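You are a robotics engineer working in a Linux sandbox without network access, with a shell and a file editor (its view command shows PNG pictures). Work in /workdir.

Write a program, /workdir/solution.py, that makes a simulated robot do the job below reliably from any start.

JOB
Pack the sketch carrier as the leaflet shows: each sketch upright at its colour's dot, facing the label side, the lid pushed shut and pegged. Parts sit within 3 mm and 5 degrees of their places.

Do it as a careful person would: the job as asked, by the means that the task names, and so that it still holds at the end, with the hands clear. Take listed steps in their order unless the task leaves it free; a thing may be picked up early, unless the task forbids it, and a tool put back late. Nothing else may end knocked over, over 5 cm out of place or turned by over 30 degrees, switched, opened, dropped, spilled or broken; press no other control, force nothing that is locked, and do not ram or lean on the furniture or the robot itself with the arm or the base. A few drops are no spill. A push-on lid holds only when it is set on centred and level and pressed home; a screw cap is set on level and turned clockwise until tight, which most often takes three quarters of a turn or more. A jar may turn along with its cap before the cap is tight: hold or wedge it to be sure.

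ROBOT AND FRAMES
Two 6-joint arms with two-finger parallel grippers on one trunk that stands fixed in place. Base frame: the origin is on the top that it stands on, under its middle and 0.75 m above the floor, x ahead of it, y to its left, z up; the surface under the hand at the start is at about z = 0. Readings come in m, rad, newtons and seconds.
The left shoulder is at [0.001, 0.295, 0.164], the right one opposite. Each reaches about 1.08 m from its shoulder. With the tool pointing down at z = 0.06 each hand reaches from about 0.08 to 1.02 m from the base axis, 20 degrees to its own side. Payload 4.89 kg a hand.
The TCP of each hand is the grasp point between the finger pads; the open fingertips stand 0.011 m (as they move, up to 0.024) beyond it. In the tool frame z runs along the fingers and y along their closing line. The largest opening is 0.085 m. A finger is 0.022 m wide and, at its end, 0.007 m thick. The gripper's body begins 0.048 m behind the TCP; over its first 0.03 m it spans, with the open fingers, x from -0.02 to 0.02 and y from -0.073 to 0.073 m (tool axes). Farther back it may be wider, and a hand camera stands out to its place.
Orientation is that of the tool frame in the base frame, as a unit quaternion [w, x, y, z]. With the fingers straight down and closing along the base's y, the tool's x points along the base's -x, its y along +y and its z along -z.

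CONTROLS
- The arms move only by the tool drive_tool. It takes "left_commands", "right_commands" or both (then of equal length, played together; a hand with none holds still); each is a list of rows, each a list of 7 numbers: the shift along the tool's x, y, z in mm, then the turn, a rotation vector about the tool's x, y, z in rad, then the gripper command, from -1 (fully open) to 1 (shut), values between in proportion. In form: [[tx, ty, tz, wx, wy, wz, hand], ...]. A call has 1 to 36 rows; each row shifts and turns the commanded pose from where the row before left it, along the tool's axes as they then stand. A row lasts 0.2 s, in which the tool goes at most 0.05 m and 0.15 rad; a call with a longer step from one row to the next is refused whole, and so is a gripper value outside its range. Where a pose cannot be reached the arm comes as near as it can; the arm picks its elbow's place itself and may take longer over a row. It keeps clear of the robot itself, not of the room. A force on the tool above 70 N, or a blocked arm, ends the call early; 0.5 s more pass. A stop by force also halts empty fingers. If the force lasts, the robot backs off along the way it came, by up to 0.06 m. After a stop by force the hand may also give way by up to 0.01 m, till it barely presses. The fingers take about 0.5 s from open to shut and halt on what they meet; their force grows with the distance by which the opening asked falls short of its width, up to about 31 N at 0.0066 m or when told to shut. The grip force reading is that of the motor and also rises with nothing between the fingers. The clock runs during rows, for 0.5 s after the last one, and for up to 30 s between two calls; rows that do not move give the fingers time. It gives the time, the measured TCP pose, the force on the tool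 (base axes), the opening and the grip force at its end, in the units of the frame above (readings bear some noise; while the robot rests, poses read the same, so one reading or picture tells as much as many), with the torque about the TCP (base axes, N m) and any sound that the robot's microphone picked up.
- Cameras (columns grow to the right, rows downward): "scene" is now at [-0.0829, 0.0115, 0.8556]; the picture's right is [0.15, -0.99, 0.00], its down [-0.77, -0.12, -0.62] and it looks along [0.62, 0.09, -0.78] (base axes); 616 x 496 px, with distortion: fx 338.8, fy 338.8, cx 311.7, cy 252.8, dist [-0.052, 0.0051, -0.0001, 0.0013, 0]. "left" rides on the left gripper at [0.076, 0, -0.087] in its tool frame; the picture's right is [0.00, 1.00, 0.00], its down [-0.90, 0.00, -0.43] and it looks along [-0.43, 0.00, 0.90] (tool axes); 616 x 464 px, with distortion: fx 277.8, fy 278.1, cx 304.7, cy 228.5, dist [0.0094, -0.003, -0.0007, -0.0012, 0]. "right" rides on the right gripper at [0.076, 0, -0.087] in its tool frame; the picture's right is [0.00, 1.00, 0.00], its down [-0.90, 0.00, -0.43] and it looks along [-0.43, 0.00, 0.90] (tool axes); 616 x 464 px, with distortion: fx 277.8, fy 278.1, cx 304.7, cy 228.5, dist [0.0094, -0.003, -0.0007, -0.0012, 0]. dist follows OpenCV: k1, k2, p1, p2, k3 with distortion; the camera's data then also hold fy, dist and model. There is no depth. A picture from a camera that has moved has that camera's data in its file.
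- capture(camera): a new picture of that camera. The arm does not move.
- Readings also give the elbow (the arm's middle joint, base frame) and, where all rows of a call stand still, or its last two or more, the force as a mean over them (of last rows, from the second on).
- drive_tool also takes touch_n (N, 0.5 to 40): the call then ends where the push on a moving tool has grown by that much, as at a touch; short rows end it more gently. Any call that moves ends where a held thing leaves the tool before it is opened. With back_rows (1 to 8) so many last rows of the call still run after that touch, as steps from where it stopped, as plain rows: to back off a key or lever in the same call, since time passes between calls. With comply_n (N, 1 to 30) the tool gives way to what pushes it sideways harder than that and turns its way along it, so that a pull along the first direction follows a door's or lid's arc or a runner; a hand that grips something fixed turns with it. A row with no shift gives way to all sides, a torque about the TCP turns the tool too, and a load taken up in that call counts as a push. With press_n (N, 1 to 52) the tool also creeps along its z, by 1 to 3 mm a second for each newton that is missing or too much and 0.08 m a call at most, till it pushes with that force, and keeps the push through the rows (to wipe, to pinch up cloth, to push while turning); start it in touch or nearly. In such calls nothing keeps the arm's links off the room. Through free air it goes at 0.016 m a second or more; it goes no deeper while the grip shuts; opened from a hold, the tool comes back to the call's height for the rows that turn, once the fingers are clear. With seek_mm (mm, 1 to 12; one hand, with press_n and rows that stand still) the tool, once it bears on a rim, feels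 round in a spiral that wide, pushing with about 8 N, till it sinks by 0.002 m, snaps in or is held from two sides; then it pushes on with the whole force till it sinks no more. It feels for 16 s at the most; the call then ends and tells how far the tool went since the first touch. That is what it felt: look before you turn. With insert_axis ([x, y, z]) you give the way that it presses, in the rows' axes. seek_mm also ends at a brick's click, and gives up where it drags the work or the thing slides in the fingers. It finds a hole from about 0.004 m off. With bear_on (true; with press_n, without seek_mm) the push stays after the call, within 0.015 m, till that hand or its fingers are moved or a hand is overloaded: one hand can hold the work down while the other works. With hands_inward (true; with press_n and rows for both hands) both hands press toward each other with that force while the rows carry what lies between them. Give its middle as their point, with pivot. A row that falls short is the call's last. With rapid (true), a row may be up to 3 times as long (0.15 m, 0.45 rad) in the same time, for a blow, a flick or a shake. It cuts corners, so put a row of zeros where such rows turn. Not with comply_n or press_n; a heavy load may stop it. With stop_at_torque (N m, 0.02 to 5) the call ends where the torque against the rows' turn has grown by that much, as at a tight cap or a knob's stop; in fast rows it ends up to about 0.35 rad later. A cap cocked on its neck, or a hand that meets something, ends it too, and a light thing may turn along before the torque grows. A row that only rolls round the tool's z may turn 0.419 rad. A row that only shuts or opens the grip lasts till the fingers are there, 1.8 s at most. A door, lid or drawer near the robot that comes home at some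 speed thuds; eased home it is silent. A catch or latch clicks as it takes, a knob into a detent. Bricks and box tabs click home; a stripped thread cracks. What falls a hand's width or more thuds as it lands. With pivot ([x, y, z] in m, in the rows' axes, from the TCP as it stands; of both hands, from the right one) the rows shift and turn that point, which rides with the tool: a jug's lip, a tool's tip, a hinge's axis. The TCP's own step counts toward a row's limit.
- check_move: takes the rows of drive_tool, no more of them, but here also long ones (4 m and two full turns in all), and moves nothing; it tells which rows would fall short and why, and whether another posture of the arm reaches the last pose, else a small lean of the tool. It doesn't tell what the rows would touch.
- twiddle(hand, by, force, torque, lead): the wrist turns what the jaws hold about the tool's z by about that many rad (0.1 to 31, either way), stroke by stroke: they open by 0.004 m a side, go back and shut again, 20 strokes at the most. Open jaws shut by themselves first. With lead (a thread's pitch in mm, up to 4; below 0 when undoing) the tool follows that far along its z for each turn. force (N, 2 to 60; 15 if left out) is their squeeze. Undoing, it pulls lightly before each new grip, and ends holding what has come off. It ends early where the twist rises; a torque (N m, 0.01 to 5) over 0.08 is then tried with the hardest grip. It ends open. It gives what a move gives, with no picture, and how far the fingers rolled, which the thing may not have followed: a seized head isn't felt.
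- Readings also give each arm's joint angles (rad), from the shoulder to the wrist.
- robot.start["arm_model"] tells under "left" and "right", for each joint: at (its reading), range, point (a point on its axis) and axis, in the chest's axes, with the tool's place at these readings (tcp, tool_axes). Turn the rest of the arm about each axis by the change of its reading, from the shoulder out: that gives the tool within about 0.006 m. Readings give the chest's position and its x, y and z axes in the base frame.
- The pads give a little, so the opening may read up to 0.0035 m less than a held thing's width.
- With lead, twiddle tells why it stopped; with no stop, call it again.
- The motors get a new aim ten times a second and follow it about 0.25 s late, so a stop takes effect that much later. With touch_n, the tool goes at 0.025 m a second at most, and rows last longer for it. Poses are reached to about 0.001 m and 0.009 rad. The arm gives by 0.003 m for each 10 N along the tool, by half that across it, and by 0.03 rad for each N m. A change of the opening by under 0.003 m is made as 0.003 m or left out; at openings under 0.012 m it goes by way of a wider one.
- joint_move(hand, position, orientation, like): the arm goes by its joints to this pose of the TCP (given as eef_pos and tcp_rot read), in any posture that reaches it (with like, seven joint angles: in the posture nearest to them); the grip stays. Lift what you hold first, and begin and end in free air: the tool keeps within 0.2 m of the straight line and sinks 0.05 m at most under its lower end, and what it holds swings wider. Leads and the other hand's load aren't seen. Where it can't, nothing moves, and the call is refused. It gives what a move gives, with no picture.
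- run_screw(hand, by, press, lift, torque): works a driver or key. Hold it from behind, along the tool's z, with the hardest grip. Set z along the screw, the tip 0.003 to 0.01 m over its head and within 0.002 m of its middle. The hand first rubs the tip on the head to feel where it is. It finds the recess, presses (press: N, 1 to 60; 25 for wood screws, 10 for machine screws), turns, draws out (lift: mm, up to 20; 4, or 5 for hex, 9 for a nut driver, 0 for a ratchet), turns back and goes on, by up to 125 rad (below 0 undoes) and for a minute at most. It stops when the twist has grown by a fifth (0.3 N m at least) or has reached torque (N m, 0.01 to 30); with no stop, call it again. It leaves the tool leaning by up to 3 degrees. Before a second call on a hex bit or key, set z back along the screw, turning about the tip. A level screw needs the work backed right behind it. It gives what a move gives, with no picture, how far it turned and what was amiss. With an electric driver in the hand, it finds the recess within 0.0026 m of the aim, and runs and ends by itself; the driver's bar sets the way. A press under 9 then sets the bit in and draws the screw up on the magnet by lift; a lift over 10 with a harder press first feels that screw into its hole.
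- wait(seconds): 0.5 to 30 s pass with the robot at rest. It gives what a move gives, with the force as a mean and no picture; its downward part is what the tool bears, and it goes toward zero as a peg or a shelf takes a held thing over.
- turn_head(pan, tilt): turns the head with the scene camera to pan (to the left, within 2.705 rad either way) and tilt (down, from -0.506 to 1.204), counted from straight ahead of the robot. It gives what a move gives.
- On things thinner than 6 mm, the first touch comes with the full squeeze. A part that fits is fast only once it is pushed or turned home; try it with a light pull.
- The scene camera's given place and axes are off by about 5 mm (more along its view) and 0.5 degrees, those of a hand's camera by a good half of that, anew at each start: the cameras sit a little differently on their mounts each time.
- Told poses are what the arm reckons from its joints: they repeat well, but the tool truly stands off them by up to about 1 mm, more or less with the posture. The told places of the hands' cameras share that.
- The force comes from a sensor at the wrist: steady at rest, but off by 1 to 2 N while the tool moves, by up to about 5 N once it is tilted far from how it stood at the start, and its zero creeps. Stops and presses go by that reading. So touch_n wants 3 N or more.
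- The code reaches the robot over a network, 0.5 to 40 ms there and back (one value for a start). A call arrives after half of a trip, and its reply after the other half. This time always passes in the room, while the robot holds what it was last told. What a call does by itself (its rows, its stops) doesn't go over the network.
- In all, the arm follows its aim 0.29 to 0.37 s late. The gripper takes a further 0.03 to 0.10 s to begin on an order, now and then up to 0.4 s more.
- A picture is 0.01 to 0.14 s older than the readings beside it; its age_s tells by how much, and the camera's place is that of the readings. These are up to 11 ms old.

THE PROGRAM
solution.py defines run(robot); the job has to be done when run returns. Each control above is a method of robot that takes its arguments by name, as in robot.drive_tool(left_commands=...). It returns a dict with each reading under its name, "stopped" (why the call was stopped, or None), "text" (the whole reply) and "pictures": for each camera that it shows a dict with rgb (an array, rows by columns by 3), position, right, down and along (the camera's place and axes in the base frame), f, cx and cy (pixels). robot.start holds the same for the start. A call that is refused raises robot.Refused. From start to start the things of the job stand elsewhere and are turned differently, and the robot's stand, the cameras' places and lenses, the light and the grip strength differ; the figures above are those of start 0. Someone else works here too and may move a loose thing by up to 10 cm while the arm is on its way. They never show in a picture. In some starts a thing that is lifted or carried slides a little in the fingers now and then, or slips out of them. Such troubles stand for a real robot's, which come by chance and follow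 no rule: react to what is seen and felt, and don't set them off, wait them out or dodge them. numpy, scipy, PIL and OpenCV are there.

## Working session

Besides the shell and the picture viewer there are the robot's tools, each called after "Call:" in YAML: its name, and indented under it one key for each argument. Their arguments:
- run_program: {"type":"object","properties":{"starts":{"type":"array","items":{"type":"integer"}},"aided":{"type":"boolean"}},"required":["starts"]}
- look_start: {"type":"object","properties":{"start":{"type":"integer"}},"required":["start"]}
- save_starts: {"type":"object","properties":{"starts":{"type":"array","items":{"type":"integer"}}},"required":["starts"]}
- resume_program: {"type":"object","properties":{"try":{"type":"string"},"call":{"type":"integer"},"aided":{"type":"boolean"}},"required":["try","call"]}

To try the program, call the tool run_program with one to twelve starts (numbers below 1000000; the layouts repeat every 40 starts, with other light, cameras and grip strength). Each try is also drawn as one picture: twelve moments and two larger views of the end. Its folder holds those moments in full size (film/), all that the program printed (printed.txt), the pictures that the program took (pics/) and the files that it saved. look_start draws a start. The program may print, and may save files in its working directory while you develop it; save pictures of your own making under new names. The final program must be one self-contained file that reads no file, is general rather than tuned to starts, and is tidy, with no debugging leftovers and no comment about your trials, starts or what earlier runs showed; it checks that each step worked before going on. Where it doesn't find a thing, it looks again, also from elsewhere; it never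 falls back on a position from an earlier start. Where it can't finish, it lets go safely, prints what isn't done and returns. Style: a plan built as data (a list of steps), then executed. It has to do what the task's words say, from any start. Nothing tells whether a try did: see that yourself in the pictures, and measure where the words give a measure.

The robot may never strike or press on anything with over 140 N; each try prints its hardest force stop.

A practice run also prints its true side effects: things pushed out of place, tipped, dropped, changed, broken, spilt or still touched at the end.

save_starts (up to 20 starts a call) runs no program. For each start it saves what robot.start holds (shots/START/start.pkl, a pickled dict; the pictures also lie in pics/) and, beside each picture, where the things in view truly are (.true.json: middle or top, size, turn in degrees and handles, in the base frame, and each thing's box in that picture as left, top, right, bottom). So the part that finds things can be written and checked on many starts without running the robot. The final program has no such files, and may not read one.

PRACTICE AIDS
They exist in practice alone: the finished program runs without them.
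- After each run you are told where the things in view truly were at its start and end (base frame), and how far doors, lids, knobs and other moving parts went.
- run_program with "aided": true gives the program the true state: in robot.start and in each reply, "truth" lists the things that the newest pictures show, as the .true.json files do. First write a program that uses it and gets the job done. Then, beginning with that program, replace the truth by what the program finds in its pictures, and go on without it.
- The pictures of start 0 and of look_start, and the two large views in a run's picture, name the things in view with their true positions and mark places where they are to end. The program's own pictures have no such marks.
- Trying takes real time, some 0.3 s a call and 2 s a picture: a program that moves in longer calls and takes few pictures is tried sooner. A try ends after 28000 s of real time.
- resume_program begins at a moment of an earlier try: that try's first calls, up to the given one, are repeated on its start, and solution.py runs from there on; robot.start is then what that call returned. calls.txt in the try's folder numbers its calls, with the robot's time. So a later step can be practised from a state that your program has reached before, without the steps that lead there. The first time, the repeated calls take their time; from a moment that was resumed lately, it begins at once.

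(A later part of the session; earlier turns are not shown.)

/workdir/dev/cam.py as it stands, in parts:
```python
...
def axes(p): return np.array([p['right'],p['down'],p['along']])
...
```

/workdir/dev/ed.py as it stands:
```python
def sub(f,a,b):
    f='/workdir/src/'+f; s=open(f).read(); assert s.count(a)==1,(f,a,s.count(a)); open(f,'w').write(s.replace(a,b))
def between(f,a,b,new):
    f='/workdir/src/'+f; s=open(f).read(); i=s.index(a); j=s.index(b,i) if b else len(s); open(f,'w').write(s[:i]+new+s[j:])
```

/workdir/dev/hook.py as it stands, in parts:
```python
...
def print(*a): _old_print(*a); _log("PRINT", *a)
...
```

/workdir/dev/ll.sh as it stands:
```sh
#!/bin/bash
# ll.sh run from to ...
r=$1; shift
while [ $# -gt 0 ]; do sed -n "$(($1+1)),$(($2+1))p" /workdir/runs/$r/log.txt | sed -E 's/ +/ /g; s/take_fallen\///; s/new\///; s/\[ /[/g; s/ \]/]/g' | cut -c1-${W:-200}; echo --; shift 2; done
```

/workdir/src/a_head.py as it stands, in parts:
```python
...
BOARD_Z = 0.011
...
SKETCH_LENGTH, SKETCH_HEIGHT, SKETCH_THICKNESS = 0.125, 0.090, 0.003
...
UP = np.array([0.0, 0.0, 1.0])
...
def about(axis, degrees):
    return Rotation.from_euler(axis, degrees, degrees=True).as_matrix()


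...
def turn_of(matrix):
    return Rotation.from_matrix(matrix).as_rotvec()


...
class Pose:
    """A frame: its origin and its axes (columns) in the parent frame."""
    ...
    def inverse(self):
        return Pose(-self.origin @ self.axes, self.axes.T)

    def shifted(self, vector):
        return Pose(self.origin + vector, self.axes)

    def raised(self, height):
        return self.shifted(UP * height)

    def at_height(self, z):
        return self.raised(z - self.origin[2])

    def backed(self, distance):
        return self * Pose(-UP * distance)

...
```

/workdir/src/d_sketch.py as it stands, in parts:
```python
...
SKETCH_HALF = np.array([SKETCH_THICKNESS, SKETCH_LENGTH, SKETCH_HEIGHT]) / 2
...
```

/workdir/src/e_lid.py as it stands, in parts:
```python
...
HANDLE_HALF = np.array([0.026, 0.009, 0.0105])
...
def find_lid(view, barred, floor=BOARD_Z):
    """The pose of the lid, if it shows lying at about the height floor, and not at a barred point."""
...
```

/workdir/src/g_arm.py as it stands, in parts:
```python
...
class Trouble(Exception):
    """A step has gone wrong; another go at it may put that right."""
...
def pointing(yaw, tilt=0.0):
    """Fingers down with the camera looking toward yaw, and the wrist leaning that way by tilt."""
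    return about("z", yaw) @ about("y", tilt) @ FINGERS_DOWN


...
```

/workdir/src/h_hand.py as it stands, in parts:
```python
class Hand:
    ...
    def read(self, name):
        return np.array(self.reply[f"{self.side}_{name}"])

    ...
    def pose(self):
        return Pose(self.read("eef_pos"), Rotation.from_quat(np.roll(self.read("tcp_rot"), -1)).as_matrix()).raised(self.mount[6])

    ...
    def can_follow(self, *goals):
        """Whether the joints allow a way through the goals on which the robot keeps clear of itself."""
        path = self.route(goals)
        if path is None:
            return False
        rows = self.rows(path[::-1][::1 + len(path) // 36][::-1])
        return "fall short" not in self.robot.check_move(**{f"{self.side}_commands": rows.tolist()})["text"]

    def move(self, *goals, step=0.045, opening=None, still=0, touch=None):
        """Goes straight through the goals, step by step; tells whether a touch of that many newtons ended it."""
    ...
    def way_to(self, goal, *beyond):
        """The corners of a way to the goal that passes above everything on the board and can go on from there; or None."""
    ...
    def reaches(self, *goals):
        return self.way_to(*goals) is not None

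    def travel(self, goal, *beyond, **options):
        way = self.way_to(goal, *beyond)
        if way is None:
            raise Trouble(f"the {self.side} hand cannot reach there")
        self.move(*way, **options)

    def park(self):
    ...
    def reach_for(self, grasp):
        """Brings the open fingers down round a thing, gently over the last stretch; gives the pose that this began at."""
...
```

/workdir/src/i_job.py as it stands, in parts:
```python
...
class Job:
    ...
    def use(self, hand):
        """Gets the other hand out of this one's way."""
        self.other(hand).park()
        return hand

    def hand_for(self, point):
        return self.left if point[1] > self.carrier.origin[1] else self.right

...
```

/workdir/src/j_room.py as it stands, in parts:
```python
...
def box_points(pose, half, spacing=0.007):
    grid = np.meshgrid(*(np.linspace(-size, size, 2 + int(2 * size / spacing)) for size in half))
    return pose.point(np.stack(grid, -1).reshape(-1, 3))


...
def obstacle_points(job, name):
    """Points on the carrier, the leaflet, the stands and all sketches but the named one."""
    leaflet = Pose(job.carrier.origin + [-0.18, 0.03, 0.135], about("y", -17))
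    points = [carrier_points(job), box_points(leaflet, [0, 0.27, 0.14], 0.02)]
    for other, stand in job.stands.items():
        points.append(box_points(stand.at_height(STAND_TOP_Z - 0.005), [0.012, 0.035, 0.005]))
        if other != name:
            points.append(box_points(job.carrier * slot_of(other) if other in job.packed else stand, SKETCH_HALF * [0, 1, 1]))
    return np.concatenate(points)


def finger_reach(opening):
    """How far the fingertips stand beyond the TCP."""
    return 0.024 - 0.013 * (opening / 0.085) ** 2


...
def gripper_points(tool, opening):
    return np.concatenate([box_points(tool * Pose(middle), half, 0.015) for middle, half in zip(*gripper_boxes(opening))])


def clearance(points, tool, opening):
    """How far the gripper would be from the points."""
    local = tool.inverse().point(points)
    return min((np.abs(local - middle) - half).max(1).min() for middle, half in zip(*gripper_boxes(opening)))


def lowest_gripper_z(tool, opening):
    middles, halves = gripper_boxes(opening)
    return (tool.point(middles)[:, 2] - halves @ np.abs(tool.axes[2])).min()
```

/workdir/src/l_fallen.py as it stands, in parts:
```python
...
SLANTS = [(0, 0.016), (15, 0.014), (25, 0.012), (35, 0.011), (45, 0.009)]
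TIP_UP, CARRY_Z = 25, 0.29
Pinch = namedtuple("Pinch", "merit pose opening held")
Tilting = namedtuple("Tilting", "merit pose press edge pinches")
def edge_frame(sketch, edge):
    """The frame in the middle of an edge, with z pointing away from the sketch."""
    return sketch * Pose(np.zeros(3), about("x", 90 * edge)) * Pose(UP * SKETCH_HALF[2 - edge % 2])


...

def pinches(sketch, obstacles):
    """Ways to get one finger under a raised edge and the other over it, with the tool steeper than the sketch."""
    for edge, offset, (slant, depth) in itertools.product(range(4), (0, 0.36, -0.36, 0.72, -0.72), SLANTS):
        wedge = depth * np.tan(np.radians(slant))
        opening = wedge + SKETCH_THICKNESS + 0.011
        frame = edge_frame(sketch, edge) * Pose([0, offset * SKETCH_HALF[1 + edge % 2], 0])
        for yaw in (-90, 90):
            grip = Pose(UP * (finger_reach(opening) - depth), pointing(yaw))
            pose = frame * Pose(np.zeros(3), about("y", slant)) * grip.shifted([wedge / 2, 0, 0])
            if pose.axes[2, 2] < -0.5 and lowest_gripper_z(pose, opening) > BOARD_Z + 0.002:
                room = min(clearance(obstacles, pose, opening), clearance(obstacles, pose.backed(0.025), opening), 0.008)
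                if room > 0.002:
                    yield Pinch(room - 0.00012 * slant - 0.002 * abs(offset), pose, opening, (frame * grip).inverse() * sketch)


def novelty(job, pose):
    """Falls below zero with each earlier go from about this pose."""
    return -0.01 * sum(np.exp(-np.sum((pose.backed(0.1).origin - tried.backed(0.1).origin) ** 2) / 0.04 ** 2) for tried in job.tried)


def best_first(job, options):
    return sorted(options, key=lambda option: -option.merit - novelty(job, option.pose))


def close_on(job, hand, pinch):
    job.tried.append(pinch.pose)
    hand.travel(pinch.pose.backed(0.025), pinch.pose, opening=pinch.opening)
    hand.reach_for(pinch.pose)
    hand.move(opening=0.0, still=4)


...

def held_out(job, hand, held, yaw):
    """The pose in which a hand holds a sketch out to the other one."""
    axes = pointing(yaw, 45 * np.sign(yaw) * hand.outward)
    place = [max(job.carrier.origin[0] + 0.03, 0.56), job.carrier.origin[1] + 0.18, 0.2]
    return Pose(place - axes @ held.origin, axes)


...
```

```bash
cd /workdir; W=190 dev/ll.sh 029_start6 157 234
```

```text
 PIC 41 left locate_fallen/sight_fallen TRUTH 
 find_fallen 0.95 [560.6 149.9 15.5] y-2.4 t-87.5,0.1 n[4.4 -0.2 -99.9] top[-99.9 0.4 -4.4]
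 sight_fallen [560.5 150. 15.5] y177.7 t87.5,-0.1
 202.3 l tip_up_and_pinch/park [360. 340. 380.] e[1.2 0.7 -0.6] r[-0.1 -0.2 -0.5] F[0.5 -0.5 0.6] gap14.9 
 210.7 r tip_up_and_pinch/tip_up [565.8 135. 58.3] e[-0.7 0.2 -0.2] r[-0.3 -0. 0.1] F[0.1 -0.5 0.3] gap85.3 
 211.8 r tip_up_and_pinch/tip_up [565.8 135. 38.3] e[-0.6 0.3 -0.2] r[-0.3 -0. 0.1] F[0. -1. 1.1] gap85.3 
 213.9 r tip_up_and_pinch/tip_up [565.8 135. 13.3] e[-0.5 0.2 13.4] r[-0.3 -0. 0.1] F[0.1 -1.2 1.3] gap85.3 TOUCH 
 215.4 r tip_up_and_pinch/tip_up [559.8 135. 21.4] e[0.5 0.1 4.6] r[0.3 -0.3 0.1] F[-1.3 -2.8 9.9] gap85.6 
 219.1 r tip_up_and_pinch/tip_up [544.7 135.1 40.1] e[1. -0.4 3.7] r[0.6 0.2 0.2] F[2.3 -1.5 7.5] gap85.6 
 225.9 l tip_up_and_pinch/close_on [610.1 194.9 79.6] e[-0.1 -1.3 0.5] r[0.1 0.2 -0.4] F[2.1 -0.9 -0.7] gap18.1 
 226.8 l tip_up_and_pinch/close_on/reach_for [610.1 194.9 79.6] e[0.3 -1. 0.8] r[0.1 -0.1 -0.5] F[2.3 -1.1 -0.4] gap18.1 
 228.4 l tip_up_and_pinch/close_on/reach_for [591.6 195. 62.7] e[-0.2 -0.5 0.4] r[0.1 -0.1 -0.6] F[2.6 -1. -0.1] gap18.1 
 230.1 l tip_up_and_pinch/close_on [591.6 195. 62.7] e[-0.3 -0.4 1.8] r[-0. 1. -0.2] F[1. 0.2 4.9] gap5.1 
 231.8 r tip_up_and_pinch [519.4 134.9 96.1] e[-0.7 -0.7 -2.] r[0.3 -0. 0.] F[0.8 -1.3 -0.9] gap85.3 
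 CHECK reaches/way_to/can_follow right hand would fall short: row 2, 3, 4, 5, 6, 7 (row 2: the arm would meet the other arm; short by 0.02 m and 0.0 rad; another posture of the arm re
 CHECK reaches/way_to/can_follow right hand would fall short: row 2, 3, 4 (row 2: the arm would meet the other arm; short by 0.011 m and 0.0 rad; another posture of the arm reaches th
 CHECK reaches/way_to/can_follow right hand would fall short: row 2, 3, 4 (row 2: the arm would meet the other arm; short by 0.011 m and 0.0 rad; another posture of the arm reaches th
 233.0 r tip_up_and_pinch/park [519. 134.6 240.] e[-0.2 -0.1 -84.1] r[0.2 -0. 0.] F[0.9 -1. -0.3] gap85.3 
PRINT pack the yellow sketch: the right hand fell short
 235.2 l clear_hands/clear/release [591.6 195. 62.7] e[-0. 0. 2.7] r[-0.2 1. -0.1] F[2.3 -0.6 -0.5] gap14.9 
 236.2 l clear_hands/clear/release [621.1 194.9 89.7] e[-21. 0.1 -19.2] r[-0. -0.1 0.] F[2. -0.9 -0.2] gap14.9 
 CHECK reaches/way_to/can_follow right hand would fall short: row 1, 2, 3, 4, 5 (row 1: the arm would meet the other arm; short by 0.043 m and 0.0 rad; another posture of the arm reac
 CHECK reaches/way_to/can_follow right hand would fall short: row 1, 2 (row 1: the arm would meet the other arm; short by 0.041 m and 0.0 rad; another posture of the arm reaches the l
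 CHECK reaches/way_to/can_follow right hand would fall short: row 1, 2 (row 1: the arm would meet the other arm; short by 0.041 m and 0.0 rad; another posture of the arm reaches the l
 237.3 r park [518.8 134.5 240.] e[0.1 -0.1 -83.3] r[0. 0. 0.] F[0.4 -1.6 -0.6] gap85.3 
PRINT pack the yellow sketch: the right hand fell short
 CHECK reaches/way_to/can_follow left hand would fall short: row 7 (row 7: the arm would meet the other arm; short by 0.013 m and 0.0 rad; another posture of the arm reaches the last 
 CHECK park/way_to/can_follow left hand would fall short: row 7 (row 7: the arm would meet the other arm; short by 0.013 m and 0.0 rad; another posture of the arm reaches the last 
 244.2 l clear_hands/clear/park [360. 340. 380.] e[-0.5 -0.3 -0.5] r[0. -0.5 -0.2] F[0.7 -0.1 0.6] gap14.9 
 248.6 r clear_hands/clear/park [360. -340. 380.] e[-2.3 0.7 0.4] r[-0.1 -0.2 -0.2] F[0.2 -1. 0.2] gap85.3 
 252.6 l sketch_is_packed/watch_carrier [548.3 5.9 210.] e[-0.2 0.1 -0.2] r[-0.2 -0. 0.1] F[0.5 0.1 0.7] gap14.9 
 PIC 42 left sketch_is_packed/watch_carrier TRUTH pink [567. -1. 62.] y90.0 t0; yellow [546. 153. 12.] y94.0 t90; carrier [517. 5. 65.] y90.0 t0; leaflet [222. 13. 133.] y86.0 t0
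 fit_carrier 6 [517.8 5.1 0.] y0.2 t0.0,0.0
 edge_shows False
 256.1 l take_standing/locate_standing/sight_standing [362.3 324.7 210.] e[0.2 0.3 0.5] r[0. -0.2 -0.1] F[-0.3 -0.2 0.4] gap14.9 
 PIC 43 left take_standing/locate_standing/sight_standing TRUTH 
 find_sketch None
 258.1 l take_standing/locate_standing/sight_standing [312.3 324.7 210.] e[-0. 0.4 0.1] r[0. -0.2 -0.1] F[0.1 0. 0.8] gap14.9 
 PIC 44 left take_standing/locate_standing/sight_standing TRUTH 
 find_sketch None
 260.1 l take_standing/locate_standing/sight_standing [362.3 324.7 210.] e[0.4 -0. 0.] r[-0. 0.2 -0.2] F[0. 0. 0.7] gap14.9 
 PIC 45 left take_standing/locate_standing/sight_standing TRUTH 
 find_sketch None
 263.1 l locate_fallen/fallen_spots [472.7 209.4 378.3] e[0.4 -0.3 -0.4] r[0. 0.2 -0.2] F[-0.2 -0.3 0.6] gap14.9 
 PIC 46 left locate_fallen/fallen_spots TRUTH 
 fit_carrier 0 None
 find_fallen 0.39 [398.1 154.1 164.2] y-134.0 t45.6,40.9 n[-48.6 -50.3 71.5] top[-84.8 46.8 -24.7]
 269.0 l locate_fallen/fallen_spots [512. -0.3 344.7] e[-0.1 -0.4 -0.3] r[0. 0.2 -0.2] F[0.3 -0.3 0.6] gap14.9 
 PIC 47 left locate_fallen/fallen_spots TRUTH 
 fit_carrier 6 [517.7 5.4 0.] y0.3 t0.0,0.0
 find_fallen 0.38 [554.5 -17.4 137.7] y-66.1 t43.7,-46.3 n[29.2 -66.1 69.1] top[92.3 38.5 -2.2]
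 276.7 l locate_fallen/fallen_spots [659.7 250.6 324.4] e[0.2 0.4 0.1] r[0.2 -0.1 0.1] F[1.7 -0.3 0.] gap14.9 
 PIC 48 left locate_fallen/fallen_spots TRUTH 
 fit_carrier 6 [518.2 5.2 0.] y0.2 t0.0,0.0
 find_fallen 0.98 [547. 152.8 13.] y-106.2 t-89.5,0.5 n[-0.3 -0.9 -100.] top[-99.7 -8. 0.3]
 285.4 l locate_fallen/sight_fallen [547.8 100.2 192.4] e[-0.4 0.3 0.3] r[0.2 -0.1 0.] F[-0.1 0. 1.] gap14.9 
 PIC 49 left locate_fallen/sight_fallen TRUTH 
 find_fallen 1.00 [547.2 152.9 13.1] y-138.2 t-89.8,0.1 n[-0.3 -0.3 -100.] top[-99.7 -7.9 0.3]
 292.2 l locate_fallen/sight_fallen [547.7 152.2 200.1] e[0.3 -0.4 0.4] r[0. -0.1 -0.1] F[1. 0. 0.1] gap14.9 
 PIC 50 left locate_fallen/sight_fallen TRUTH 
 find_fallen 0.95 [547.2 152.7 13.1] y31.1 t-89.8,-0.1 n[0.4 0.2 -100.] top[-99.7 -7.8 -0.4]
 sight_fallen [547.2 152.8 13.1] y143.8 t90.0,-0.0
 298.9 l tip_up_and_pinch/park [360. 340. 380.] e[0.4 0.4 -0.7] r[-0.2 -0. -0.2] F[0.6 -0.5 0.9] gap14.9 
 307.2 r tip_up_and_pinch/tip_up [554.2 138.3 55.6] e[0.9 -1.1 0.2] r[-0.1 -0.4 -0.2] F[-0.7 -0.6 1.2] gap85.3 
 308.2 r tip_up_and_pinch/tip_up [554.2 138.3 35.6] e[-0.1 -0. 0.4] r[-0.1 -0.4 -0.2] F[-0.6 -0.9 0.8] gap85.3 
 310.2 r tip_up_and_pinch/tip_up [554.2 138.3 10.6] e[0.1 -0.2 16.9] r[-0.1 -0.4 -0.2] F[-1.3 -0.9 2.3] gap85.3 TOUCH 
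 311.9 r tip_up_and_pinch/tip_up [548.2 137.9 22.5] e[1.2 0.2 2.2] r[-0.1 -0.2 0.2] F[0.4 -0.9 5.4] gap85.6 
 315.5 r tip_up_and_pinch/tip_up [534. 136.7 41.9] e[-0.1 -0.1 0.7] r[0.2 0.3 0.1] F[0.4 -1.9 -0.7] gap85.3 
 323.0 l tip_up_and_pinch/close_on [591.6 201.5 84.5] e[-0.4 -0.7 0.4] r[-0.2 0.3 -0.1] F[2.1 -1. 0.2] gap20.0 
 323.9 l tip_up_and_pinch/close_on/reach_for [591.6 201.5 84.5] e[0.7 -0.4 0.] r[-0.2 0.1 -0.1] F[1.5 -1.3 0.4] gap20.0 
 325.7 l tip_up_and_pinch/close_on/reach_for [575.6 200.2 65.3] e[0.4 -0.4 -0.3] r[-0.2 0.1 -0.1] F[2. -0.4 0.5] gap20.0 
 327.4 l tip_up_and_pinch/close_on [575.6 200.2 65.3] e[0.4 -0.4 -0.3] r[-0.2 0.1 -0.1] F[1.7 -0.3 0.2] gap0.0 
 329.0 r tip_up_and_pinch [510.6 134.8 97.5] e[0.6 -0.2 -0.5] r[-0. 0.2 0.] F[0.4 -1.2 -0.3] gap85.3 
 333.8 r tip_up_and_pinch/park [360. -340. 380.] e[2.1 0.1 1.4] r[-0.1 -0.2 0.3] F[-0.4 -1.2 -0.2] gap85.3 
PRINT pack the yellow sketch: it slipped out of the left hand
 335.5 l clear_hands/clear/release [575.6 200.2 65.3] e[0.4 -0.5 -0.4] r[-0.2 0.1 -0.1] F[1.8 -0.9 0.] gap10.0 
 336.9 l clear_hands/clear/release [601.2 202.2 96.] e[0.6 0.3 -0.1] r[-0.2 0.1 -0.1] F[1.7 -1. -0.6] gap10.0 
 344.4 l clear_hands/clear/park [360. 340. 380.] e[-1.1 -1.8 -1.2] r[-0.2 -0.3 0.1] F[0.5 0.1 0.7] gap10.0 
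--
```

```bash
cd /workdir; cat dev/t_arm4.py; cat dev/common.py | head -40; ls runs/017_start3 runs | head -30; ls shots | wc -l
```

```text
from common import *
st=pickle.load(open('/workdir/shots/2/start.pkl','rb'))
for side in('left','right'):
    a=Arm(st,side); print(side,np.degrees(a.limits).round().tolist(),np.degrees(a.rest)); 
    print(np.round(a.points*1000), a.axes)
a=Arm(st,'right'); rest=Pose([0.36,-0.34,0.38],pointing(-90))
def follow(a,j,start,goals):
    p=a.route(start,j,goals,0.045)
    if p is None: return None
    for q in p: j=a.solve(q,j)
    return j
j=follow(a,a.rest,a.tool,[rest]); print(np.degrees(j))
for yaw in (90,-90):
    g=Pose([0.6435,-0.1166,0.085],about('y',31)@pointing(yaw))
    k=follow(a,j,rest,[g.at_height(0.38),g]); print(yaw,k is not None and np.degrees(k))
    if k is not None:
        for z in (0.24,0.3,0.38):
            u=follow(a,k,g,[g.at_height(z)]); print(z,u is not None and np.degrees(u))
import sys,pickle,time,glob,json,os
exec(''.join(open(f).read() for f in sorted(glob.glob('/workdir/src/[a-g]_*.py'))))
np.set_printoptions(suppress=True,precision=2,linewidth=220)
MOUNTS=pickle.load(open('/workdir/dev/mounts.pkl','rb'))
RUNS=['011_start1','011_start2','011_start3','011_start6','011_start8','011_start10','011_start12','011_start21']
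def tdict(l): return {t['name'].replace(' sea sketch','').replace('sketch carrier ','').replace('sketch ','').replace('sliding ','').replace('locking ',''):t for t in l or []}
def truth(s):
    T={}
    for f in glob.glob(f'/workdir/shots/{s}/pics/*.true.json'):
        d=json.load(open(f)); d=d if isinstance(d,list) else d.get('things',d.get('truth'))
        T.update(tdict(d))
    return T
def shot(s,cam): return View(pickle.load(open(f'/workdir/shots/{s}/start.pkl','rb'))['pictures'][cam])
def pic(r,n,h=None):
    p=pickle.load(open(f'/workdir/runs/{r}/{n}.pkl','rb'))
    v=View(p,MOUNTS[r,h]) if h else View(p); v.p=p
    return v,tdict(p['truth'])
def mont(ims,cols,f='/workdir/dev/m.png',scale=1):
    ims=[np.clip(i,0,255).astype(np.uint8) for i in ims]; ims=[i if i.ndim==3 else np.dstack([i]*3) for i in ims]
    H=max(i.shape[0] for i in ims); W=max(i.shape[1] for i in ims)
    ims=[np.pad(i,((0,H-i.shape[0]),(0,W-i.shape[1]),(0,0))) for i in ims]
    ims+=[np.zeros_like(ims[0])]*(-len(ims)%cols)
    im=np.vstack([np.hstack(ims[i:i+cols]) for i in range(0,len(ims),cols)])
    cv2.imwrite(f,cv2.resize(im,None,fx=scale,fy=scale,interpolation=cv2.INTER_CUBIC if scale>1 else cv2.INTER_AREA)[:,:,::-1])
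def rp(run,n):
    p=pickle.load(open(f'/workdir/runs/{run}/p{n:03d}.pkl','rb'))
    v=View(p,p['mount']) if 'mount' in p else View(p); v.p=p
    return v,tdict(p['truth'])
def logpics(run,pat):
    import re
    return [int(l.split()[1]) for l in open(f'/workdir/runs/{run}/log.txt') if l.startswith('   PIC') and re.search(pat,l.split('TRUTH')[0])]
runs:
002_start1
004_start0
005_start0
006_start0
007_start0
008_start0
009_start0
010_start0
011_start1
011_start10
011_start12
011_start2
011_start21
011_start3
011_start6
011_start8
012_start0
012_start3
012_start5
013_start0
014_start0
014_start3
014_start5
014_start8
015_start1
015_start10
015_start11
015_start12
015_start13
39ls: cannot access 'runs/017_start3': No such file or directory
```

```bash
cd /workdir; ls -d runs/01[4-7]*; grep -il leaflet runs/017*/* 2>/dev/null | head
```

```text
runs/014_start0
runs/014_start3
runs/014_start5
runs/014_start8
runs/015_start1
runs/015_start10
runs/015_start11
runs/015_start12
runs/015_start13
runs/015_start14
runs/015_start15
runs/015_start2
runs/015_start4
runs/015_start6
runs/015_start7
runs/015_start9
runs/016_start10
runs/017_start16
runs/017_start17
runs/017_start19
runs/017_start20
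runs/017_start21
runs/017_start22
runs/017_start23
runs/017_start24
runs/017_start25
runs/017_start26
runs/017_start27
runs/017_start28
runs/017_start16/log.txt
runs/017_start16/p002.pkl
runs/017_start16/p003.pkl
runs/017_start16/p004.pkl
runs/017_start16/p005.pkl
runs/017_start16/p006.pkl
runs/017_start16/p007.pkl
runs/017_start16/p008.pkl
runs/017_start16/p009.pkl
runs/017_start16/p010.pkl
```

```bash
cd /workdir; for r in runs/01[457]*; do echo -n "$r: "; grep -o "leaflet \[[^]]*\] y[-0-9.]* t[0-9]*" $r/log.txt | sed -E 's/ +/ /g; s/leaflet //' | uniq | (head -1; tail -1) | tr '\n' ' '; grep -o "leaflet \[[^]]*\]" $r/log.txt | uniq | wc -l; done; ls runs/017_start16 | grep -v pkl; cat dev/t_arm3.py
```

```text
runs/014_start0: [232. -20. 133.] y101.0 t0 1
runs/014_start3: [245. -10. 133.] y94.0 t0 1
runs/014_start5: [225. -1. 133.] y96.0 t0 1
runs/014_start8: [186. -64. 133.] y88.0 t0 6
runs/015_start1: [319. 184. 133.] y91.0 t0 1
runs/015_start10: [289. 25. 133.] y92.0 t0 1
runs/015_start11: [214. -71. 133.] y81.0 t0 6
runs/015_start12: [226. 73. 133.] y82.0 t0 1
runs/015_start13: [307. -25. 133.] y90.0 t0 1
runs/015_start14: [224. 86. 133.] y96.0 t0 2
runs/015_start15: [224. 30. 133.] y81.0 t0 1
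runs/015_start2: [189. 66. 133.] y84.0 t0 1
runs/015_start4: [226. -47. 133.] y84.0 t0 1
runs/015_start6: [216. 48. 133.] y85.0 t0 1
runs/015_start7: [178. 81. 133.] y91.0 t0 6
runs/015_start9: [303. 4. 133.] y92.0 t0 1
runs/017_start16: [190. 90. 133.] y92.0 t0 3
runs/017_start17: [243. 146. 133.] y95.0 t0 1
runs/017_start19: [247. -1. 133.] y85.0 t0 1
runs/017_start20: [ 287. -142. 133.] y89.0 t0 1
runs/017_start21: [195. 99. 133.] y91.0 t0 1
runs/017_start22: [227. 99. 133.] y89.0 t0 1
runs/017_start23: [274. -48. 133.] y85.0 t0 1
runs/017_start24: [274. 0. 133.] y82.0 t0 1
runs/017_start25: [218. 14. 133.] y80.0 t0 1
runs/017_start26: [243. 94. 133.] y92.0 t0 1
runs/017_start27: [235. 152. 133.] y93.0 t0 2
runs/017_start28: [291. 34. 133.] y91.0 t0 1
calls.txt
film
film.png
log.txt
pics
printed.txt
solution.py
exec(open('dev/t_arm.py').read().split("if __name__")[0])
res={}
for s in range(40):
    if s==18: continue
    st=pickle.load(open(f'shots/{s}/start.pkl','rb')); T=truth(s)
    T={k.replace('sketch carrier ','').replace('sketch ',''):v for k,v in T.items()}
    if 'carrier' not in T or 'leaflet' not in T: continue
    Lf=T['leaflet']; F=flat_pose(*Lf['centre'][:2],Lf['yaw']-90)
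    pts=F.point([[0.0965-0.1415*t,v,0.265*t] for t in np.linspace(0,1,8) for v in np.linspace(-.21,.21,30)])
    C=np.array(T['carrier']['centre'])*[1,1,0]
    for side in ('right','left'):
        arm=Arm(st,side); q0=np.array(st[side+'_joint angles'])[arm.used]; P0=arm.posture(q0)[0]; sg=1 if side=='left' else -1
        tg={f'park{x},{y}':Pose([x,y*sg,.38],tool(-90)) for x,y in ((.32,.36),(.32,.42),(.36,.36),(.36,.42),(.40,.36))}
        tg['carrier']=Pose(C+[.05,0,.112],tool(-90)); tg['cal']=Pose(C+[0,.04,.2],tool(-90,-20)); tg['cal2']=Pose(C+[0,.04,.2],tool(-90,25)); tg['over']=Pose([.52,.05*sg,.42],tool(0))
        for k,P in tg.items():
            q=follow(arm,q0,P0,P)
            if q is None: res.setdefault((side,k),[]).append((-1,s)); continue
            Lk=arm.links(q); Lk=np.r_[np.linspace(Lk[0],Lk[11],60),Lk[12:]]
            res.setdefault((side,k),[]).append((int(1000*np.linalg.norm(Lk[:,None]-pts,axis=2).min()),s))
for k,v in res.items(): print(k,sorted(v)[:5])
```

```bash
cd /workdir; for r in 014_start8 015_start11 015_start14 015_start7 017_start16 017_start27; do echo "== $r"; python3 - <<EOF
import re
step=''
for l in open('runs/$r/log.txt'):
    if l.startswith('====='): step=l.strip()[6:]
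    m=re.search(r'leaflet (\[[^]]*\] y[-0-9.]*)',l)
    if m: print('  ',step,'|',l.split('TRUTH')[0].strip()[:70],re.sub(' +',' ',m.group(1)))
EOF
done; cat dev/t_arm.py | head -50
```

```text
== 014_start8
   find the carrier | PIC 1 left find_carrier/overviews/look [186. -64. 133.] y88.0
   pack the pink sketch | PIC 15 right locate_sketch/sketch_seen_from/look [188. -65. 133.] y88.0
   pack the pink sketch | PIC 16 right insert_sketch/watch_carrier/look [192. -66. 133.] y89.0
   pack the orange sketch | PIC 32 right insert_sketch/watch_carrier/look [197. -68. 133.] y91.0
   slide the lid shut | PIC 39 left bring_lid/watch_carrier/look [205. -70. 133.] y93.0
   slide the lid shut | PIC 40 left lid_in_groove/watch_carrier/look [206. -71. 133.] y93.0
== 015_start11
   find the carrier | PIC 1 left find_carrier/overviews/look [214. -71. 133.] y81.0
   pack the pink sketch | PIC 16 right insert_sketch/watch_carrier/look [221. -74. 133.] y83.0
   pack the orange sketch | PIC 32 right insert_sketch/watch_carrier/look [231. -66. 133.] y84.0
   slide the lid shut | PIC 39 left slide_lid_in/watch_carrier/look [233. -66. 133.] y85.0
   slide the lid shut | PIC 40 left lid_in_groove/watch_carrier/look [234. -67. 133.] y85.0
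   peg the lid | PIC 45 right insert_peg/watch_carrier/look [239. -67. 133.] y86.0
== 015_start14
   find the carrier | PIC 1 left find_carrier/overviews/look [224. 86. 133.] y96.0
   pack the purple sketch | PIC 36 left insert_sketch/watch_carrier/look [232. 89. 133.] y93.0
== 015_start7
   calibrate the left camera | PIC 2 left calibrate/watch_carrier/look [178. 81. 133.] y91.0
   calibrate the right camera | PIC 8 right calibrate/watch_carrier/look [180. 82. 133.] y91.0
   pack the yellow sketch | PIC 19 left locate_sketch/sketch_seen_from/look [181. 82. 133.] y90.0
   pack the yellow sketch | PIC 20 left insert_sketch/watch_carrier/look [187. 84. 133.] y89.0
   pack the green sketch | PIC 28 left insert_sketch/watch_carrier/look [192. 86. 133.] y87.0
   pack the purple sketch | PIC 36 left insert_sketch/watch_carrier/look [196. 87. 133.] y86.0
== 017_start16
   calibrate the left camera | PIC 2 left calibrate/watch_carrier/look [190. 90. 133.] y92.0
   pack the green sketch | PIC 28 left insert_sketch/watch_carrier/look [191. 90. 133.] y92.0
   pack the purple sketch | PIC 36 left insert_sketch/watch_carrier/look [197. 92. 133.] y90.0
== 017_start27
   find the carrier | PIC 1 left find_carrier/overviews/look [235. 152. 133.] y93.0
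   pack the yellow sketch | PIC 19 left locate_sketch/sketch_seen_from/look [237. 153. 133.] y93.0
import sys,pickle,time,glob,json
exec(''.join(open(f).read() for f in ['src/a_head.py','src/g_arm.py']))
np.set_printoptions(suppress=True,precision=3,linewidth=200)
def truth(s):
    T={}
    for f in glob.glob(f'shots/{s}/pics/*.true.json'):
        d=json.load(open(f)); d=d if isinstance(d,list) else d.get('things',d.get('truth'))
        for t in d: T[t['name']]=t
    return T
def follow(arm,q,P0,P1,yaw0=None):
    w=turn_of(P0.axes.T@P1.axes)
    for t in np.linspace(0,1,9)[1:]:
        q=arm.solve(Pose(P0.origin+(P1.origin-P0.origin)*t,P0.axes@turned(w*t)),q)
        if q is None: return None
    return q
def tool(yaw,tilt=0): return about('z',yaw)@about('y',tilt)@FINGERS_DOWN
if __name__=='__main__':
  for s in range(40):
    if s==18: continue
    st=pickle.load(open(f'shots/{s}/start.pkl','rb')); T=truth(s)
    if 'sketch carrier leaflet' not in T or 'sketch carrier' not in T: print(s,'no',list(T)); continue
    Lf=T['sketch carrier leaflet']; F=flat_pose(*Lf['centre'][:2],Lf['yaw']-90)
    pts=F.point([[0.0965-0.1415*t,v,0.265*t] for t in np.linspace(0,1,8) for v in np.linspace(-.21,.21,30)])
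    C=np.array(T['sketch carrier']['centre'])*[1,1,0]; B=C+[0.035,0.044,0]
    line=f'{s:2d} B{B[:2]} L{np.array(Lf["centre"][:2])} {Lf["yaw"]:.0f} '
    for side in ('right','left'):
        arm=Arm(st,side); q0=np.array(st[side+'_joint angles'])[arm.used]; P0=arm.posture(q0)[0]
        if side=='right':
            tg={'slot':Pose(C+[.05,-.0065,.112],tool(-90)),'org':Pose(B+[.121,-.27,.106],tool(-90)),'back':Pose(C+[0,-.0935,.085],tool(-90,45)),'hole':Pose(C+[0,.0655,.138],tool(-90))}
            if 'locking peg' in T: tg['peg']=Pose(np.array(T['locking peg']['centre'])+[0,0,.025],tool(-90))
        else:
            tg={'slot':Pose(C+[.03,-.0065,.112],tool(-90)),'hole':Pose(C+[0,.0655,.138],tool(-90))}
            if 'sliding lid' in T: tg['lid']=Pose(np.array(T['sliding lid']['centre'])+[0,0,.02],tool(0))
            if 'locking peg' in T: tg['peg']=Pose(np.array(T['locking peg']['centre'])+[0,0,.025],tool(-90))
        line+='| '
        for k,P in tg.items():
            q=follow(arm,q0,P0,P)
            if q is None: line+=f'{k} -- '; continue
            d=np.linalg.norm(arm.links(q)[:,None]-pts,axis=2).min()
            line+=f'{k} {d*1000:3.0f} '
    print(line)
```

```bash
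cd /workdir; cat src/e_lid.py src/f_peg.py; grep -o "leaflet \[[^]]*\] y[-0-9.]* t[0-9]*" runs/029_start2/log.txt; cat dev/ed.py dev/build.py
```

```text
# ---------------------------------------------------------------- finding the lid
# The lid's frame has its origin on top of the handle, x along the handle and y toward the peg hole.

HANDLE_HALF = np.array([0.026, 0.009, 0.0105])
HANDLE_HEIGHT = 0.024
LID_HALF_WIDTH, LID_FRONT, LID_BACK = 0.072, -0.0925, 0.0525
LID_SHUT = Pose([0, 0.0225, RAIL_Z + HANDLE_HEIGHT])


def handle_edges(eye):
    return box_edges(HANDLE_HALF, eye, 0.003, -UP * HANDLE_HALF[2])


def handle_colour(view):
    red, green, blue = cv2.split(logged(view.softened))
    warmth = red - green - 0.45 * (green - blue)
    return (warmth > np.median(warmth[:300]) + 0.11) & (green > blue - 0.05) & (red - green < 0.68)


def fit_handle(view, mask, guess, freedom):
    """The handle's pose near a guess, and how well the picture bears it out (0 to 1)."""
    pose, share = fit_edges(view, guess, handle_edges, freedom, (6, 4, 2.5, 1.5))
    top = view.project(pose.point(np.stack(np.meshgrid(np.linspace(-0.022, 0.022, 12), [-0.005, 0, 0.005], 0), -1)[:, :, 0]))
    return pose, share * view.sample(top, mask.astype(np.float32)).mean()


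def plate_tint(view):
    return logged(view.rgb) @ np.float32([-1, 0.6, 0.4])


def plate_evidence(view, lid):
    """How much greener the picture is inside the clear plate's outline than outside it."""
    tint = plate_tint(view)
    along = np.linspace(-0.06, 0.06, 25)
    sides = [(np.c_[along, np.full(25, y)], [0, np.sign(y)]) for y in (LID_FRONT, LID_BACK)]
    sides += [(np.c_[np.full(8, x), np.linspace(-0.086, -0.058, 8)], [np.sign(x), 0]) for x in (-LID_HALF_WIDTH, LID_HALF_WIDTH)]
    steps = []
    for points, outward in sides:
        places = points[:, None] + np.outer([-0.008, -0.006, -0.004, 0.004, 0.006, 0.008], outward)
        pixels = view.project(lid.point(np.dstack([places, np.full(places.shape[:2], -2 * HANDLE_HALF[2])])))
        values = view.sample(pixels, tint)
        steps += list((values[:, :3].mean(1) - values[:, 3:].mean(1)) * view.inside(pixels).all(1))
    return np.mean(np.clip(np.array(steps) / 0.04, -1, 1))


def find_lid(view, barred, floor=BOARD_Z):
    """The pose of the lid, if it shows lying at about the height floor, and not at a barred point."""
    mask = handle_colour(view)
    best, best_score = None, 0.0
    for outline, _ in blobs(mask, 50)[:25]:
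        middle, size, angle = cv2.minAreaRect(view.onto(outline, floor + 0.018)[:, :2].astype(np.float32))
        if not (0.042 < max(size) < 0.080 and 0.013 < min(size) < 0.042) or barred(view.onto(outline.mean(0), RIM_Z)[0]):
            continue
        guess = flat_pose(*middle, angle + 90 * (size[1] > size[0]), floor + HANDLE_HEIGHT)
        pose, share = fit_handle(view, mask, guess, [0.005, 0.005, 0, 0, 0, 0.1])
        ways = sorted(((plate_evidence(view, lid), lid) for lid in (pose, pose * flat_pose(0, 0, 180))), key=lambda way: way[0])
        evidence, lid = ways[1]
        if share > 0.3 and evidence > 0.25 and evidence > ways[0][0] + 0.2 and share + evidence > best_score:
            best, best_score = lid, share + evidence
    return best


def held_lid(view, expected):
    """The pose of the lid between the fingers, set right along its handle by the plate's edge under the camera."""
    side = np.sign(expected.inverse().point(view.pose.origin)[0])
    edge = expected * Pose([side * LID_HALF_WIDTH, -0.02, -2 * HANDLE_HALF[2]])
    tint, points = view.patch(edge, 0.009, 0.05, 0.0002, cv2.GaussianBlur(plate_tint(view), (0, 0), 1))
    steps = np.median(side * (tint[:, :-10] - tint[:, 10:]), 0)
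    across = edge.inverse().point(points[0, steps.argmax() + 5])[0]
    return expected * Pose([across, 0, 0]) if steps.max() > 0.02 else expected


def find_lid_in_groove(view, carrier):
    """The pose of the lid, if it shows anywhere along its groove."""
    mask = handle_colour(view)
    cover, points = view.patch(carrier * LID_SHUT.shifted([0, 0.06, 0]), 0.022, 0.075, 0.001, mask.astype(np.float32))
    bands = np.convolve(cover.mean(1), np.r_[[-0.5] * 4, [1] * 16, [-0.5] * 4] / 16, "same")
    guess = Pose(points[bands.argmax()].mean(0), carrier.axes)
    lid, share = fit_handle(view, mask, guess, [0.002, 0.005, 0, 0, 0, 0.01])
    return lid if share > 0.3 else None


# ---------------------------------------------------------------- finding the peg
# The peg's frame has its origin in the middle of the head, and z away from the pin.

PEG_RADIUS, PEG_STANDING_HEIGHT = 0.008, 0.024
PEG_HOME = Pose([0, HOLE_Y, 0.121])
PEG_SURFACE = np.array([[radius * np.cos(angle), radius * np.sin(angle), z]
                        for radius, z in [(0.0061, 0.008), (0.008, 0.0053), (0.008, -0.006), (0.0022, -0.023)]
                        for angle in np.linspace(0, 2 * np.pi, 32, endpoint=False)])
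COMPASS = np.array([[np.cos(angle), np.sin(angle)] for angle in np.linspace(0, 2 * np.pi, 24, endpoint=False)]).T


def above_ground(values):
    """How far each cell of a patch lies above the level of those round it."""
    ground = cv2.medianBlur(np.clip(values * 100 + 50, 0, 255).astype(np.uint8), 81)
    return values - (ground / 100 - 0.5)


def brass_outlines(view, middle, reach):
    """The outlines, in pixels, of the peg-sized patches of brass within reach of a point."""
    step = 0.0005
    image, points = view.patch(Pose(middle), reach + 0.02, reach + 0.02, step)
    red, green, blue = cv2.split(logged(cv2.GaussianBlur(image, (0, 0), 1)))
    brassy = above_ground(2 * green - blue - red) * (red > green - 0.05)
    near_brass = cv2.dilate((brassy > 0.3).astype(np.uint8), ring(0, 15).astype(bool).astype(np.uint8), iterations=2) > 0
    glare = (above_ground(green - 4) > 0.12) & (green > np.log(222))
    for outline, _ in blobs(((brassy > 0.17) | glare) & near_brass, 300, 7):
        size = np.array(cv2.minAreaRect(outline)[1]) * step
        if 0.012 < size.min() < 0.024 and size.max() < 0.045:
            yield view.project(points[tuple(outline.astype(int).T[::-1])])


def fit_peg(view, outline, guess, freedom):
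    """The pose near a guess in which the peg fills the outline, and by how far it misses it."""
    scale = 1000 * np.linalg.norm(guess.origin - view.pose.origin) / view.focal[0]

    def misses(values):
        model = view.project(guess.nudged(values[:6] * freedom).point(PEG_SURFACE))
        return np.r_[((model @ COMPASS).max(0) - (outline @ COMPASS).max(0)) * scale + values[6], 0.1 * values[:6], 2 * values[6]]

    fit = least_squares(misses, np.zeros(7), loss="soft_l1", f_scale=0.5, max_nfev=25)
    return np.sqrt(np.mean(fit.fun ** 2)) / 1000, guess.nudged(fit.x[:6] * freedom)


def find_peg(view, near, reach, floor, barred=lambda point: False):
    """The pose of the peg, standing or lying at about the height floor; or None."""
    fits = []
    for outline in brass_outlines(view, [near[0], near[1], floor + 0.02], reach):
        points = view.onto(outline, floor + 0.015)
        middle = Pose((points.min(0) + points.max(0)) / 2)
        if barred(view.onto(outline.mean(0), RAIL_Z)[0]):
            continue
        fits.append(fit_peg(view, outline, middle.at_height(floor + PEG_STANDING_HEIGHT), np.array([0.01, 0.01, 0, 0, 0, 0])))
        along = np.linalg.svd(points - middle.origin, full_matrices=False)[2][0]
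        for axis in (along, -along):
            lying = Pose(middle.origin, np.c_[UP, np.cross(axis, UP), axis]).at_height(floor + PEG_RADIUS)
            miss, pose = fit_peg(view, outline, lying, np.array([0, 0.01, 0.01, 0.3, 0, 0]))
            fits.append((miss + 0.0004, pose))
    miss, pose = min(fits, key=lambda fit: fit[0], default=(np.inf, None))
    return pose if miss < 0.0006 + 0.002 * (view.pose.origin[2] - floor) else None


def crossing(first_eye, first_point, second_eye, second_point):
    """The point where two lines of sight come nearest each other, and how near that is."""
    first, second = unit(first_point - first_eye), unit(second_point - second_eye)
    reaches = np.linalg.lstsq(np.c_[first, -second], second_eye - first_eye, rcond=None)[0]
    a, b = first_eye + reaches[0] * first, second_eye + reaches[1] * second
    return (a + b) / 2, np.linalg.norm(a - b)


leaflet [189.  66. 133.] y84.0 t0
leaflet [192.  67. 133.] y83.0 t0
leaflet [201.  66. 133.] y82.0 t0
def sub(f,a,b):
    f='/workdir/src/'+f; s=open(f).read(); assert s.count(a)==1,(f,a,s.count(a)); open(f,'w').write(s.replace(a,b))
def between(f,a,b,new):
    f='/workdir/src/'+f; s=open(f).read(); i=s.index(a); j=s.index(b,i) if b else len(s); open(f,'w').write(s[:i]+new+s[j:])
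import sys,glob
s=''.join(open(f).read() for f in sorted(glob.glob('/workdir/src/[a-z]_*.py')))
for extra in sys.argv[1:]: s+=open(f'/workdir/dev/{extra}.py').read()
compile(s,'solution.py','exec')
open('/workdir/solution.py','w').write(s); print(len(s.splitlines()),'lines')
```

```bash
cd /workdir; cat > /tmp/e.py <<'EOF'
exec(open('dev/ed.py').read())
between('h_hand.py','    def way_to(self','    def reaches(','''    def way_to(self, goal, *beyond):
        """The corners of a way to the goal that passes above everything on the board and can go on from there; or None."""
        start, end = (pose.at_height(max(pose.origin[2], self.travel_z)) for pose in (self.aim, goal))
        level = max(start.origin[2], end.origin[2])
        leaning_out = [Pose(pose.origin, about("x", -25 * self.outward) @ pose.axes) for pose in (start, end)]
        ways_over = [[start.at_height(level), end.at_height(level), goal], [start, end, goal], [start, self.rest, end, goal], [*leaning_out, goal]]
        if np.linalg.norm((goal.origin - self.aim.origin)[:2]) < 0.02 and np.linalg.norm(turn_of(goal.axes.T @ self.aim.axes)) < 0.2:
            ways_over = [[goal]]
        return next((way for way in ways_over if self.can_follow(*way, *beyond)), None)

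''')
between('l_fallen.py','def novelty(','def close_on(','''def best_first(job, options):
    """Sorts options by merit, less for earlier goes from about the same pose and for a wrist far ahead.

    An arm that reaches far leans its upper arm over the leaflet.
    """
    def worth(option):
        tried = sum(np.exp(-np.sum((option.pose.backed(0.1).origin - pose.backed(0.1).origin) ** 2) / 0.04 ** 2) for pose in job.tried)
        ahead = max(0, option.pose.backed(0.26).origin[0] - job.carrier.origin[0] - 0.15)
        return option.merit - 0.01 * tried - 0.1 * ahead

    return sorted(options, key=worth, reverse=True), max(map(worth, options), default=-np.inf)


''')
EOF
echo skip
```

```text
skip
```

```bash
cd /workdir; cat > /tmp/e.py <<'EOF'
exec(open('dev/ed.py').read())
between('h_hand.py','    def way_to(self','    def reaches(','''    def way_to(self, goal, *beyond):
        """The corners of a way to the goal that passes above everything on the board and can go on from there; or None."""
        start, end = (pose.at_height(max(pose.origin[2], self.travel_z)) for pose in (self.aim, goal))
        level = max(start.origin[2], end.origin[2])
        leaning_out = [Pose(pose.origin, about("x", -25 * self.outward) @ pose.axes) for pose in (start, end)]
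        ways_over = [[start.at_height(level), end.at_height(level), goal], [start, end, goal], [start, self.rest, end, goal], [*leaning_out, goal]]
        if np.linalg.norm((goal.origin - self.aim.origin)[:2]) < 0.02 and np.linalg.norm(turn_of(goal.axes.T @ self.aim.axes)) < 0.2:
            ways_over = [[goal]]
        return next((way for way in ways_over if self.can_follow(*way, *beyond)), None)

''')
between('l_fallen.py','def pinches(','def held_out(','''def drawback(job, pose):
    """Grows with earlier goes from about this pose, and with a wrist so far ahead that the upper arm leans over the leaflet."""
    goes = sum(np.exp(-np.sum((pose.backed(0.1).origin - tried.backed(0.1).origin) ** 2) / 0.04 ** 2) for tried in job.tried)
    return 0.01 * goes + 0.1 * max(0, pose.backed(0.26).origin[0] - job.carrier.origin[0] - 0.15)


def best_first(options):
    return sorted(options, key=lambda option: -option.merit)[:20]


def pinches(job, sketch, obstacles):
    """Ways to get one finger under a raised edge and the other over it, with the tool steeper than the sketch."""
    for edge, offset, (slant, depth) in itertools.product(range(4), (0, 0.36, -0.36, 0.72, -0.72), SLANTS):
        wedge = depth * np.tan(np.radians(slant))
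        opening = wedge + SKETCH_THICKNESS + 0.011
        frame = edge_frame(sketch, edge) * Pose([0, offset * SKETCH_HALF[1 + edge % 2], 0])
        for yaw in (-90, 90):
            grip = Pose(UP * (finger_reach(opening) - depth), pointing(yaw))
            pose = frame * Pose(np.zeros(3), about("y", slant)) * grip.shifted([wedge / 2, 0, 0])
            if pose.axes[2, 2] < -0.5 and lowest_gripper_z(pose, opening) > BOARD_Z + 0.002:
                room = min(clearance(obstacles, pose, opening), clearance(obstacles, pose.backed(0.025), opening), 0.008)
                if room > 0.002:
                    merit = room - 0.00012 * slant - 0.002 * abs(offset) - drawback(job, pose)
                    yield Pinch(merit, pose, opening, (frame * grip).inverse() * sketch)


def can_pinch(hand, pinch):
    return hand.reaches(pinch.pose.backed(0.025), pinch.pose)


def close_on(job, hand, pinch):
    job.tried.append(pinch.pose)
    hand.travel(pinch.pose.backed(0.025), pinch.pose, opening=pinch.opening)
    hand.reach_for(pinch.pose)
    hand.move(opening=0.0, still=4)


def pinch_raised_edge(job, sketch, obstacles):
    """Shuts a hand on a sketch that has an edge off the board; gives the hand and its pinch, or None."""
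    for pinch in best_first(pinches(job, sketch, obstacles)):
        hand = job.use(job.hand_for(pinch.pose.backed(0.2).origin))
        if can_pinch(hand, pinch):
            close_on(job, hand, pinch)
            return hand, pinch
    return None


def swung(sketch, edge, degrees):
    """The motion that shoves a long edge of a lying sketch a little and raises it, with the opposite edge as the hinge."""
    hinge = edge_frame(sketch, edge) * Pose([-SKETCH_HALF[0], 0, -SKETCH_HEIGHT])
    return hinge * Pose(-UP * (0.003 + 0.00024 * degrees), about("y", degrees)) * hinge.inverse()


def tiltings(job, sketch, obstacles):
    """Ways for one hand to tip up a lying sketch, with a finger on its face and the other against an edge."""
    for edge, offset, yaw in itertools.product((0, 2), (-0.015, 0.015), (-90, 90)):
        frame = edge_frame(sketch, edge) * Pose([SKETCH_HALF[0], offset, -0.0395], about("y", 88))
        press, swing = frame * Pose(UP * finger_reach(0.085), pointing(yaw)), swung(sketch, edge, TIP_UP)
        room = min(clearance(obstacles, press, 0.085), clearance(obstacles, swing * press, 0.085), 0.008)
        options = best_first(pinches(job, swing * sketch, np.r_[obstacles, gripper_points(swing * press, 0.085)])) if room > 0.002 else []
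        if options:
            yield Tilting(room + options[0].merit - drawback(job, swing * press), swing * press, press, edge, options)


def tip_up(job, hand, sketch, tilting):
    """Tips up a lying sketch; gives how much higher than thought it lay."""
    job.tried.append(tilting.pose)
    press = tilting.press
    hand.move(press.raised(0.03), press.raised(0.01), step=0.015)
    if not hand.move(press.raised(-0.015), step=0.002, touch=4) or hand.pose.origin[2] > press.origin[2] + 0.005:
        raise Trouble("the fingers don't come down on it")
    felt = Pose(UP * (hand.pose.origin[2] - press.origin[2]))
    shoved = press.shifted(-0.003 * edge_frame(sketch, tilting.edge).axes[:, 2])
    hand.move(felt * swung(sketch, tilting.edge, 0) * shoved, felt * swung(sketch, tilting.edge, 0) * shoved.raised(-0.005), step=0.003)
    hand.move(*(felt * swung(sketch, tilting.edge, angle) * shoved.raised(-0.005) for angle in np.linspace(5, TIP_UP, 5)), step=0.006)
    if hand.read("ft_force")[2] < 3:
        raise Trouble("it doesn't tip up")
    return felt.raised(0.002)


def tip_up_and_pinch(job, sketch, obstacles):
    """Lets one hand tip up a sketch that lies flat, and shuts the other on it; gives that hand and its pinch, or None."""
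    options = best_first(tiltings(job, sketch, obstacles))
    for tilting, helper in itertools.product(options, (job.hand_for(sketch.origin), job.other(job.hand_for(sketch.origin)))):
        hand, above = job.other(job.use(helper)), tilting.pose.raised(0.025)
        if not helper.reaches(above, tilting.press, tilting.pose):
            continue
        helper.travel(above, tilting.press, tilting.pose, opening=0.085, still=2)
        pinch = next((pinch for pinch in tilting.pinches if can_pinch(hand, pinch)), None)
        if pinch is not None:
            close_on(job, hand, pinch._replace(pose=tip_up(job, helper, sketch, tilting) * pinch.pose))
            helper.move(helper.aim.backed(0.06), step=0.015)
            helper.park()
            return hand, pinch
    return None


''')
sub('j_room.py','''    for other, stand in job.stands.items():''','''    lid = find_lid(job.overview, job.on_carrier)
    if lid is not None:
        points.append(box_points(lid.raised(-HANDLE_HALF[2]), HANDLE_HALF))
    for other, stand in job.stands.items():''')
sub('j_room.py','the carrier, the leaflet, the stands and all','the carrier, the leaflet, the lid\'s handle, the stands and all')
EOF
python3 /tmp/e.py; python3 dev/build.py hook; grep -n "" runs/029_start6/calls.txt | sed -n '1,3p'
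```

```text
1864 lines
1:1 0.1 s check_move
2:2 0.1 s check_move
3:3 4.0 s drive_tool
```

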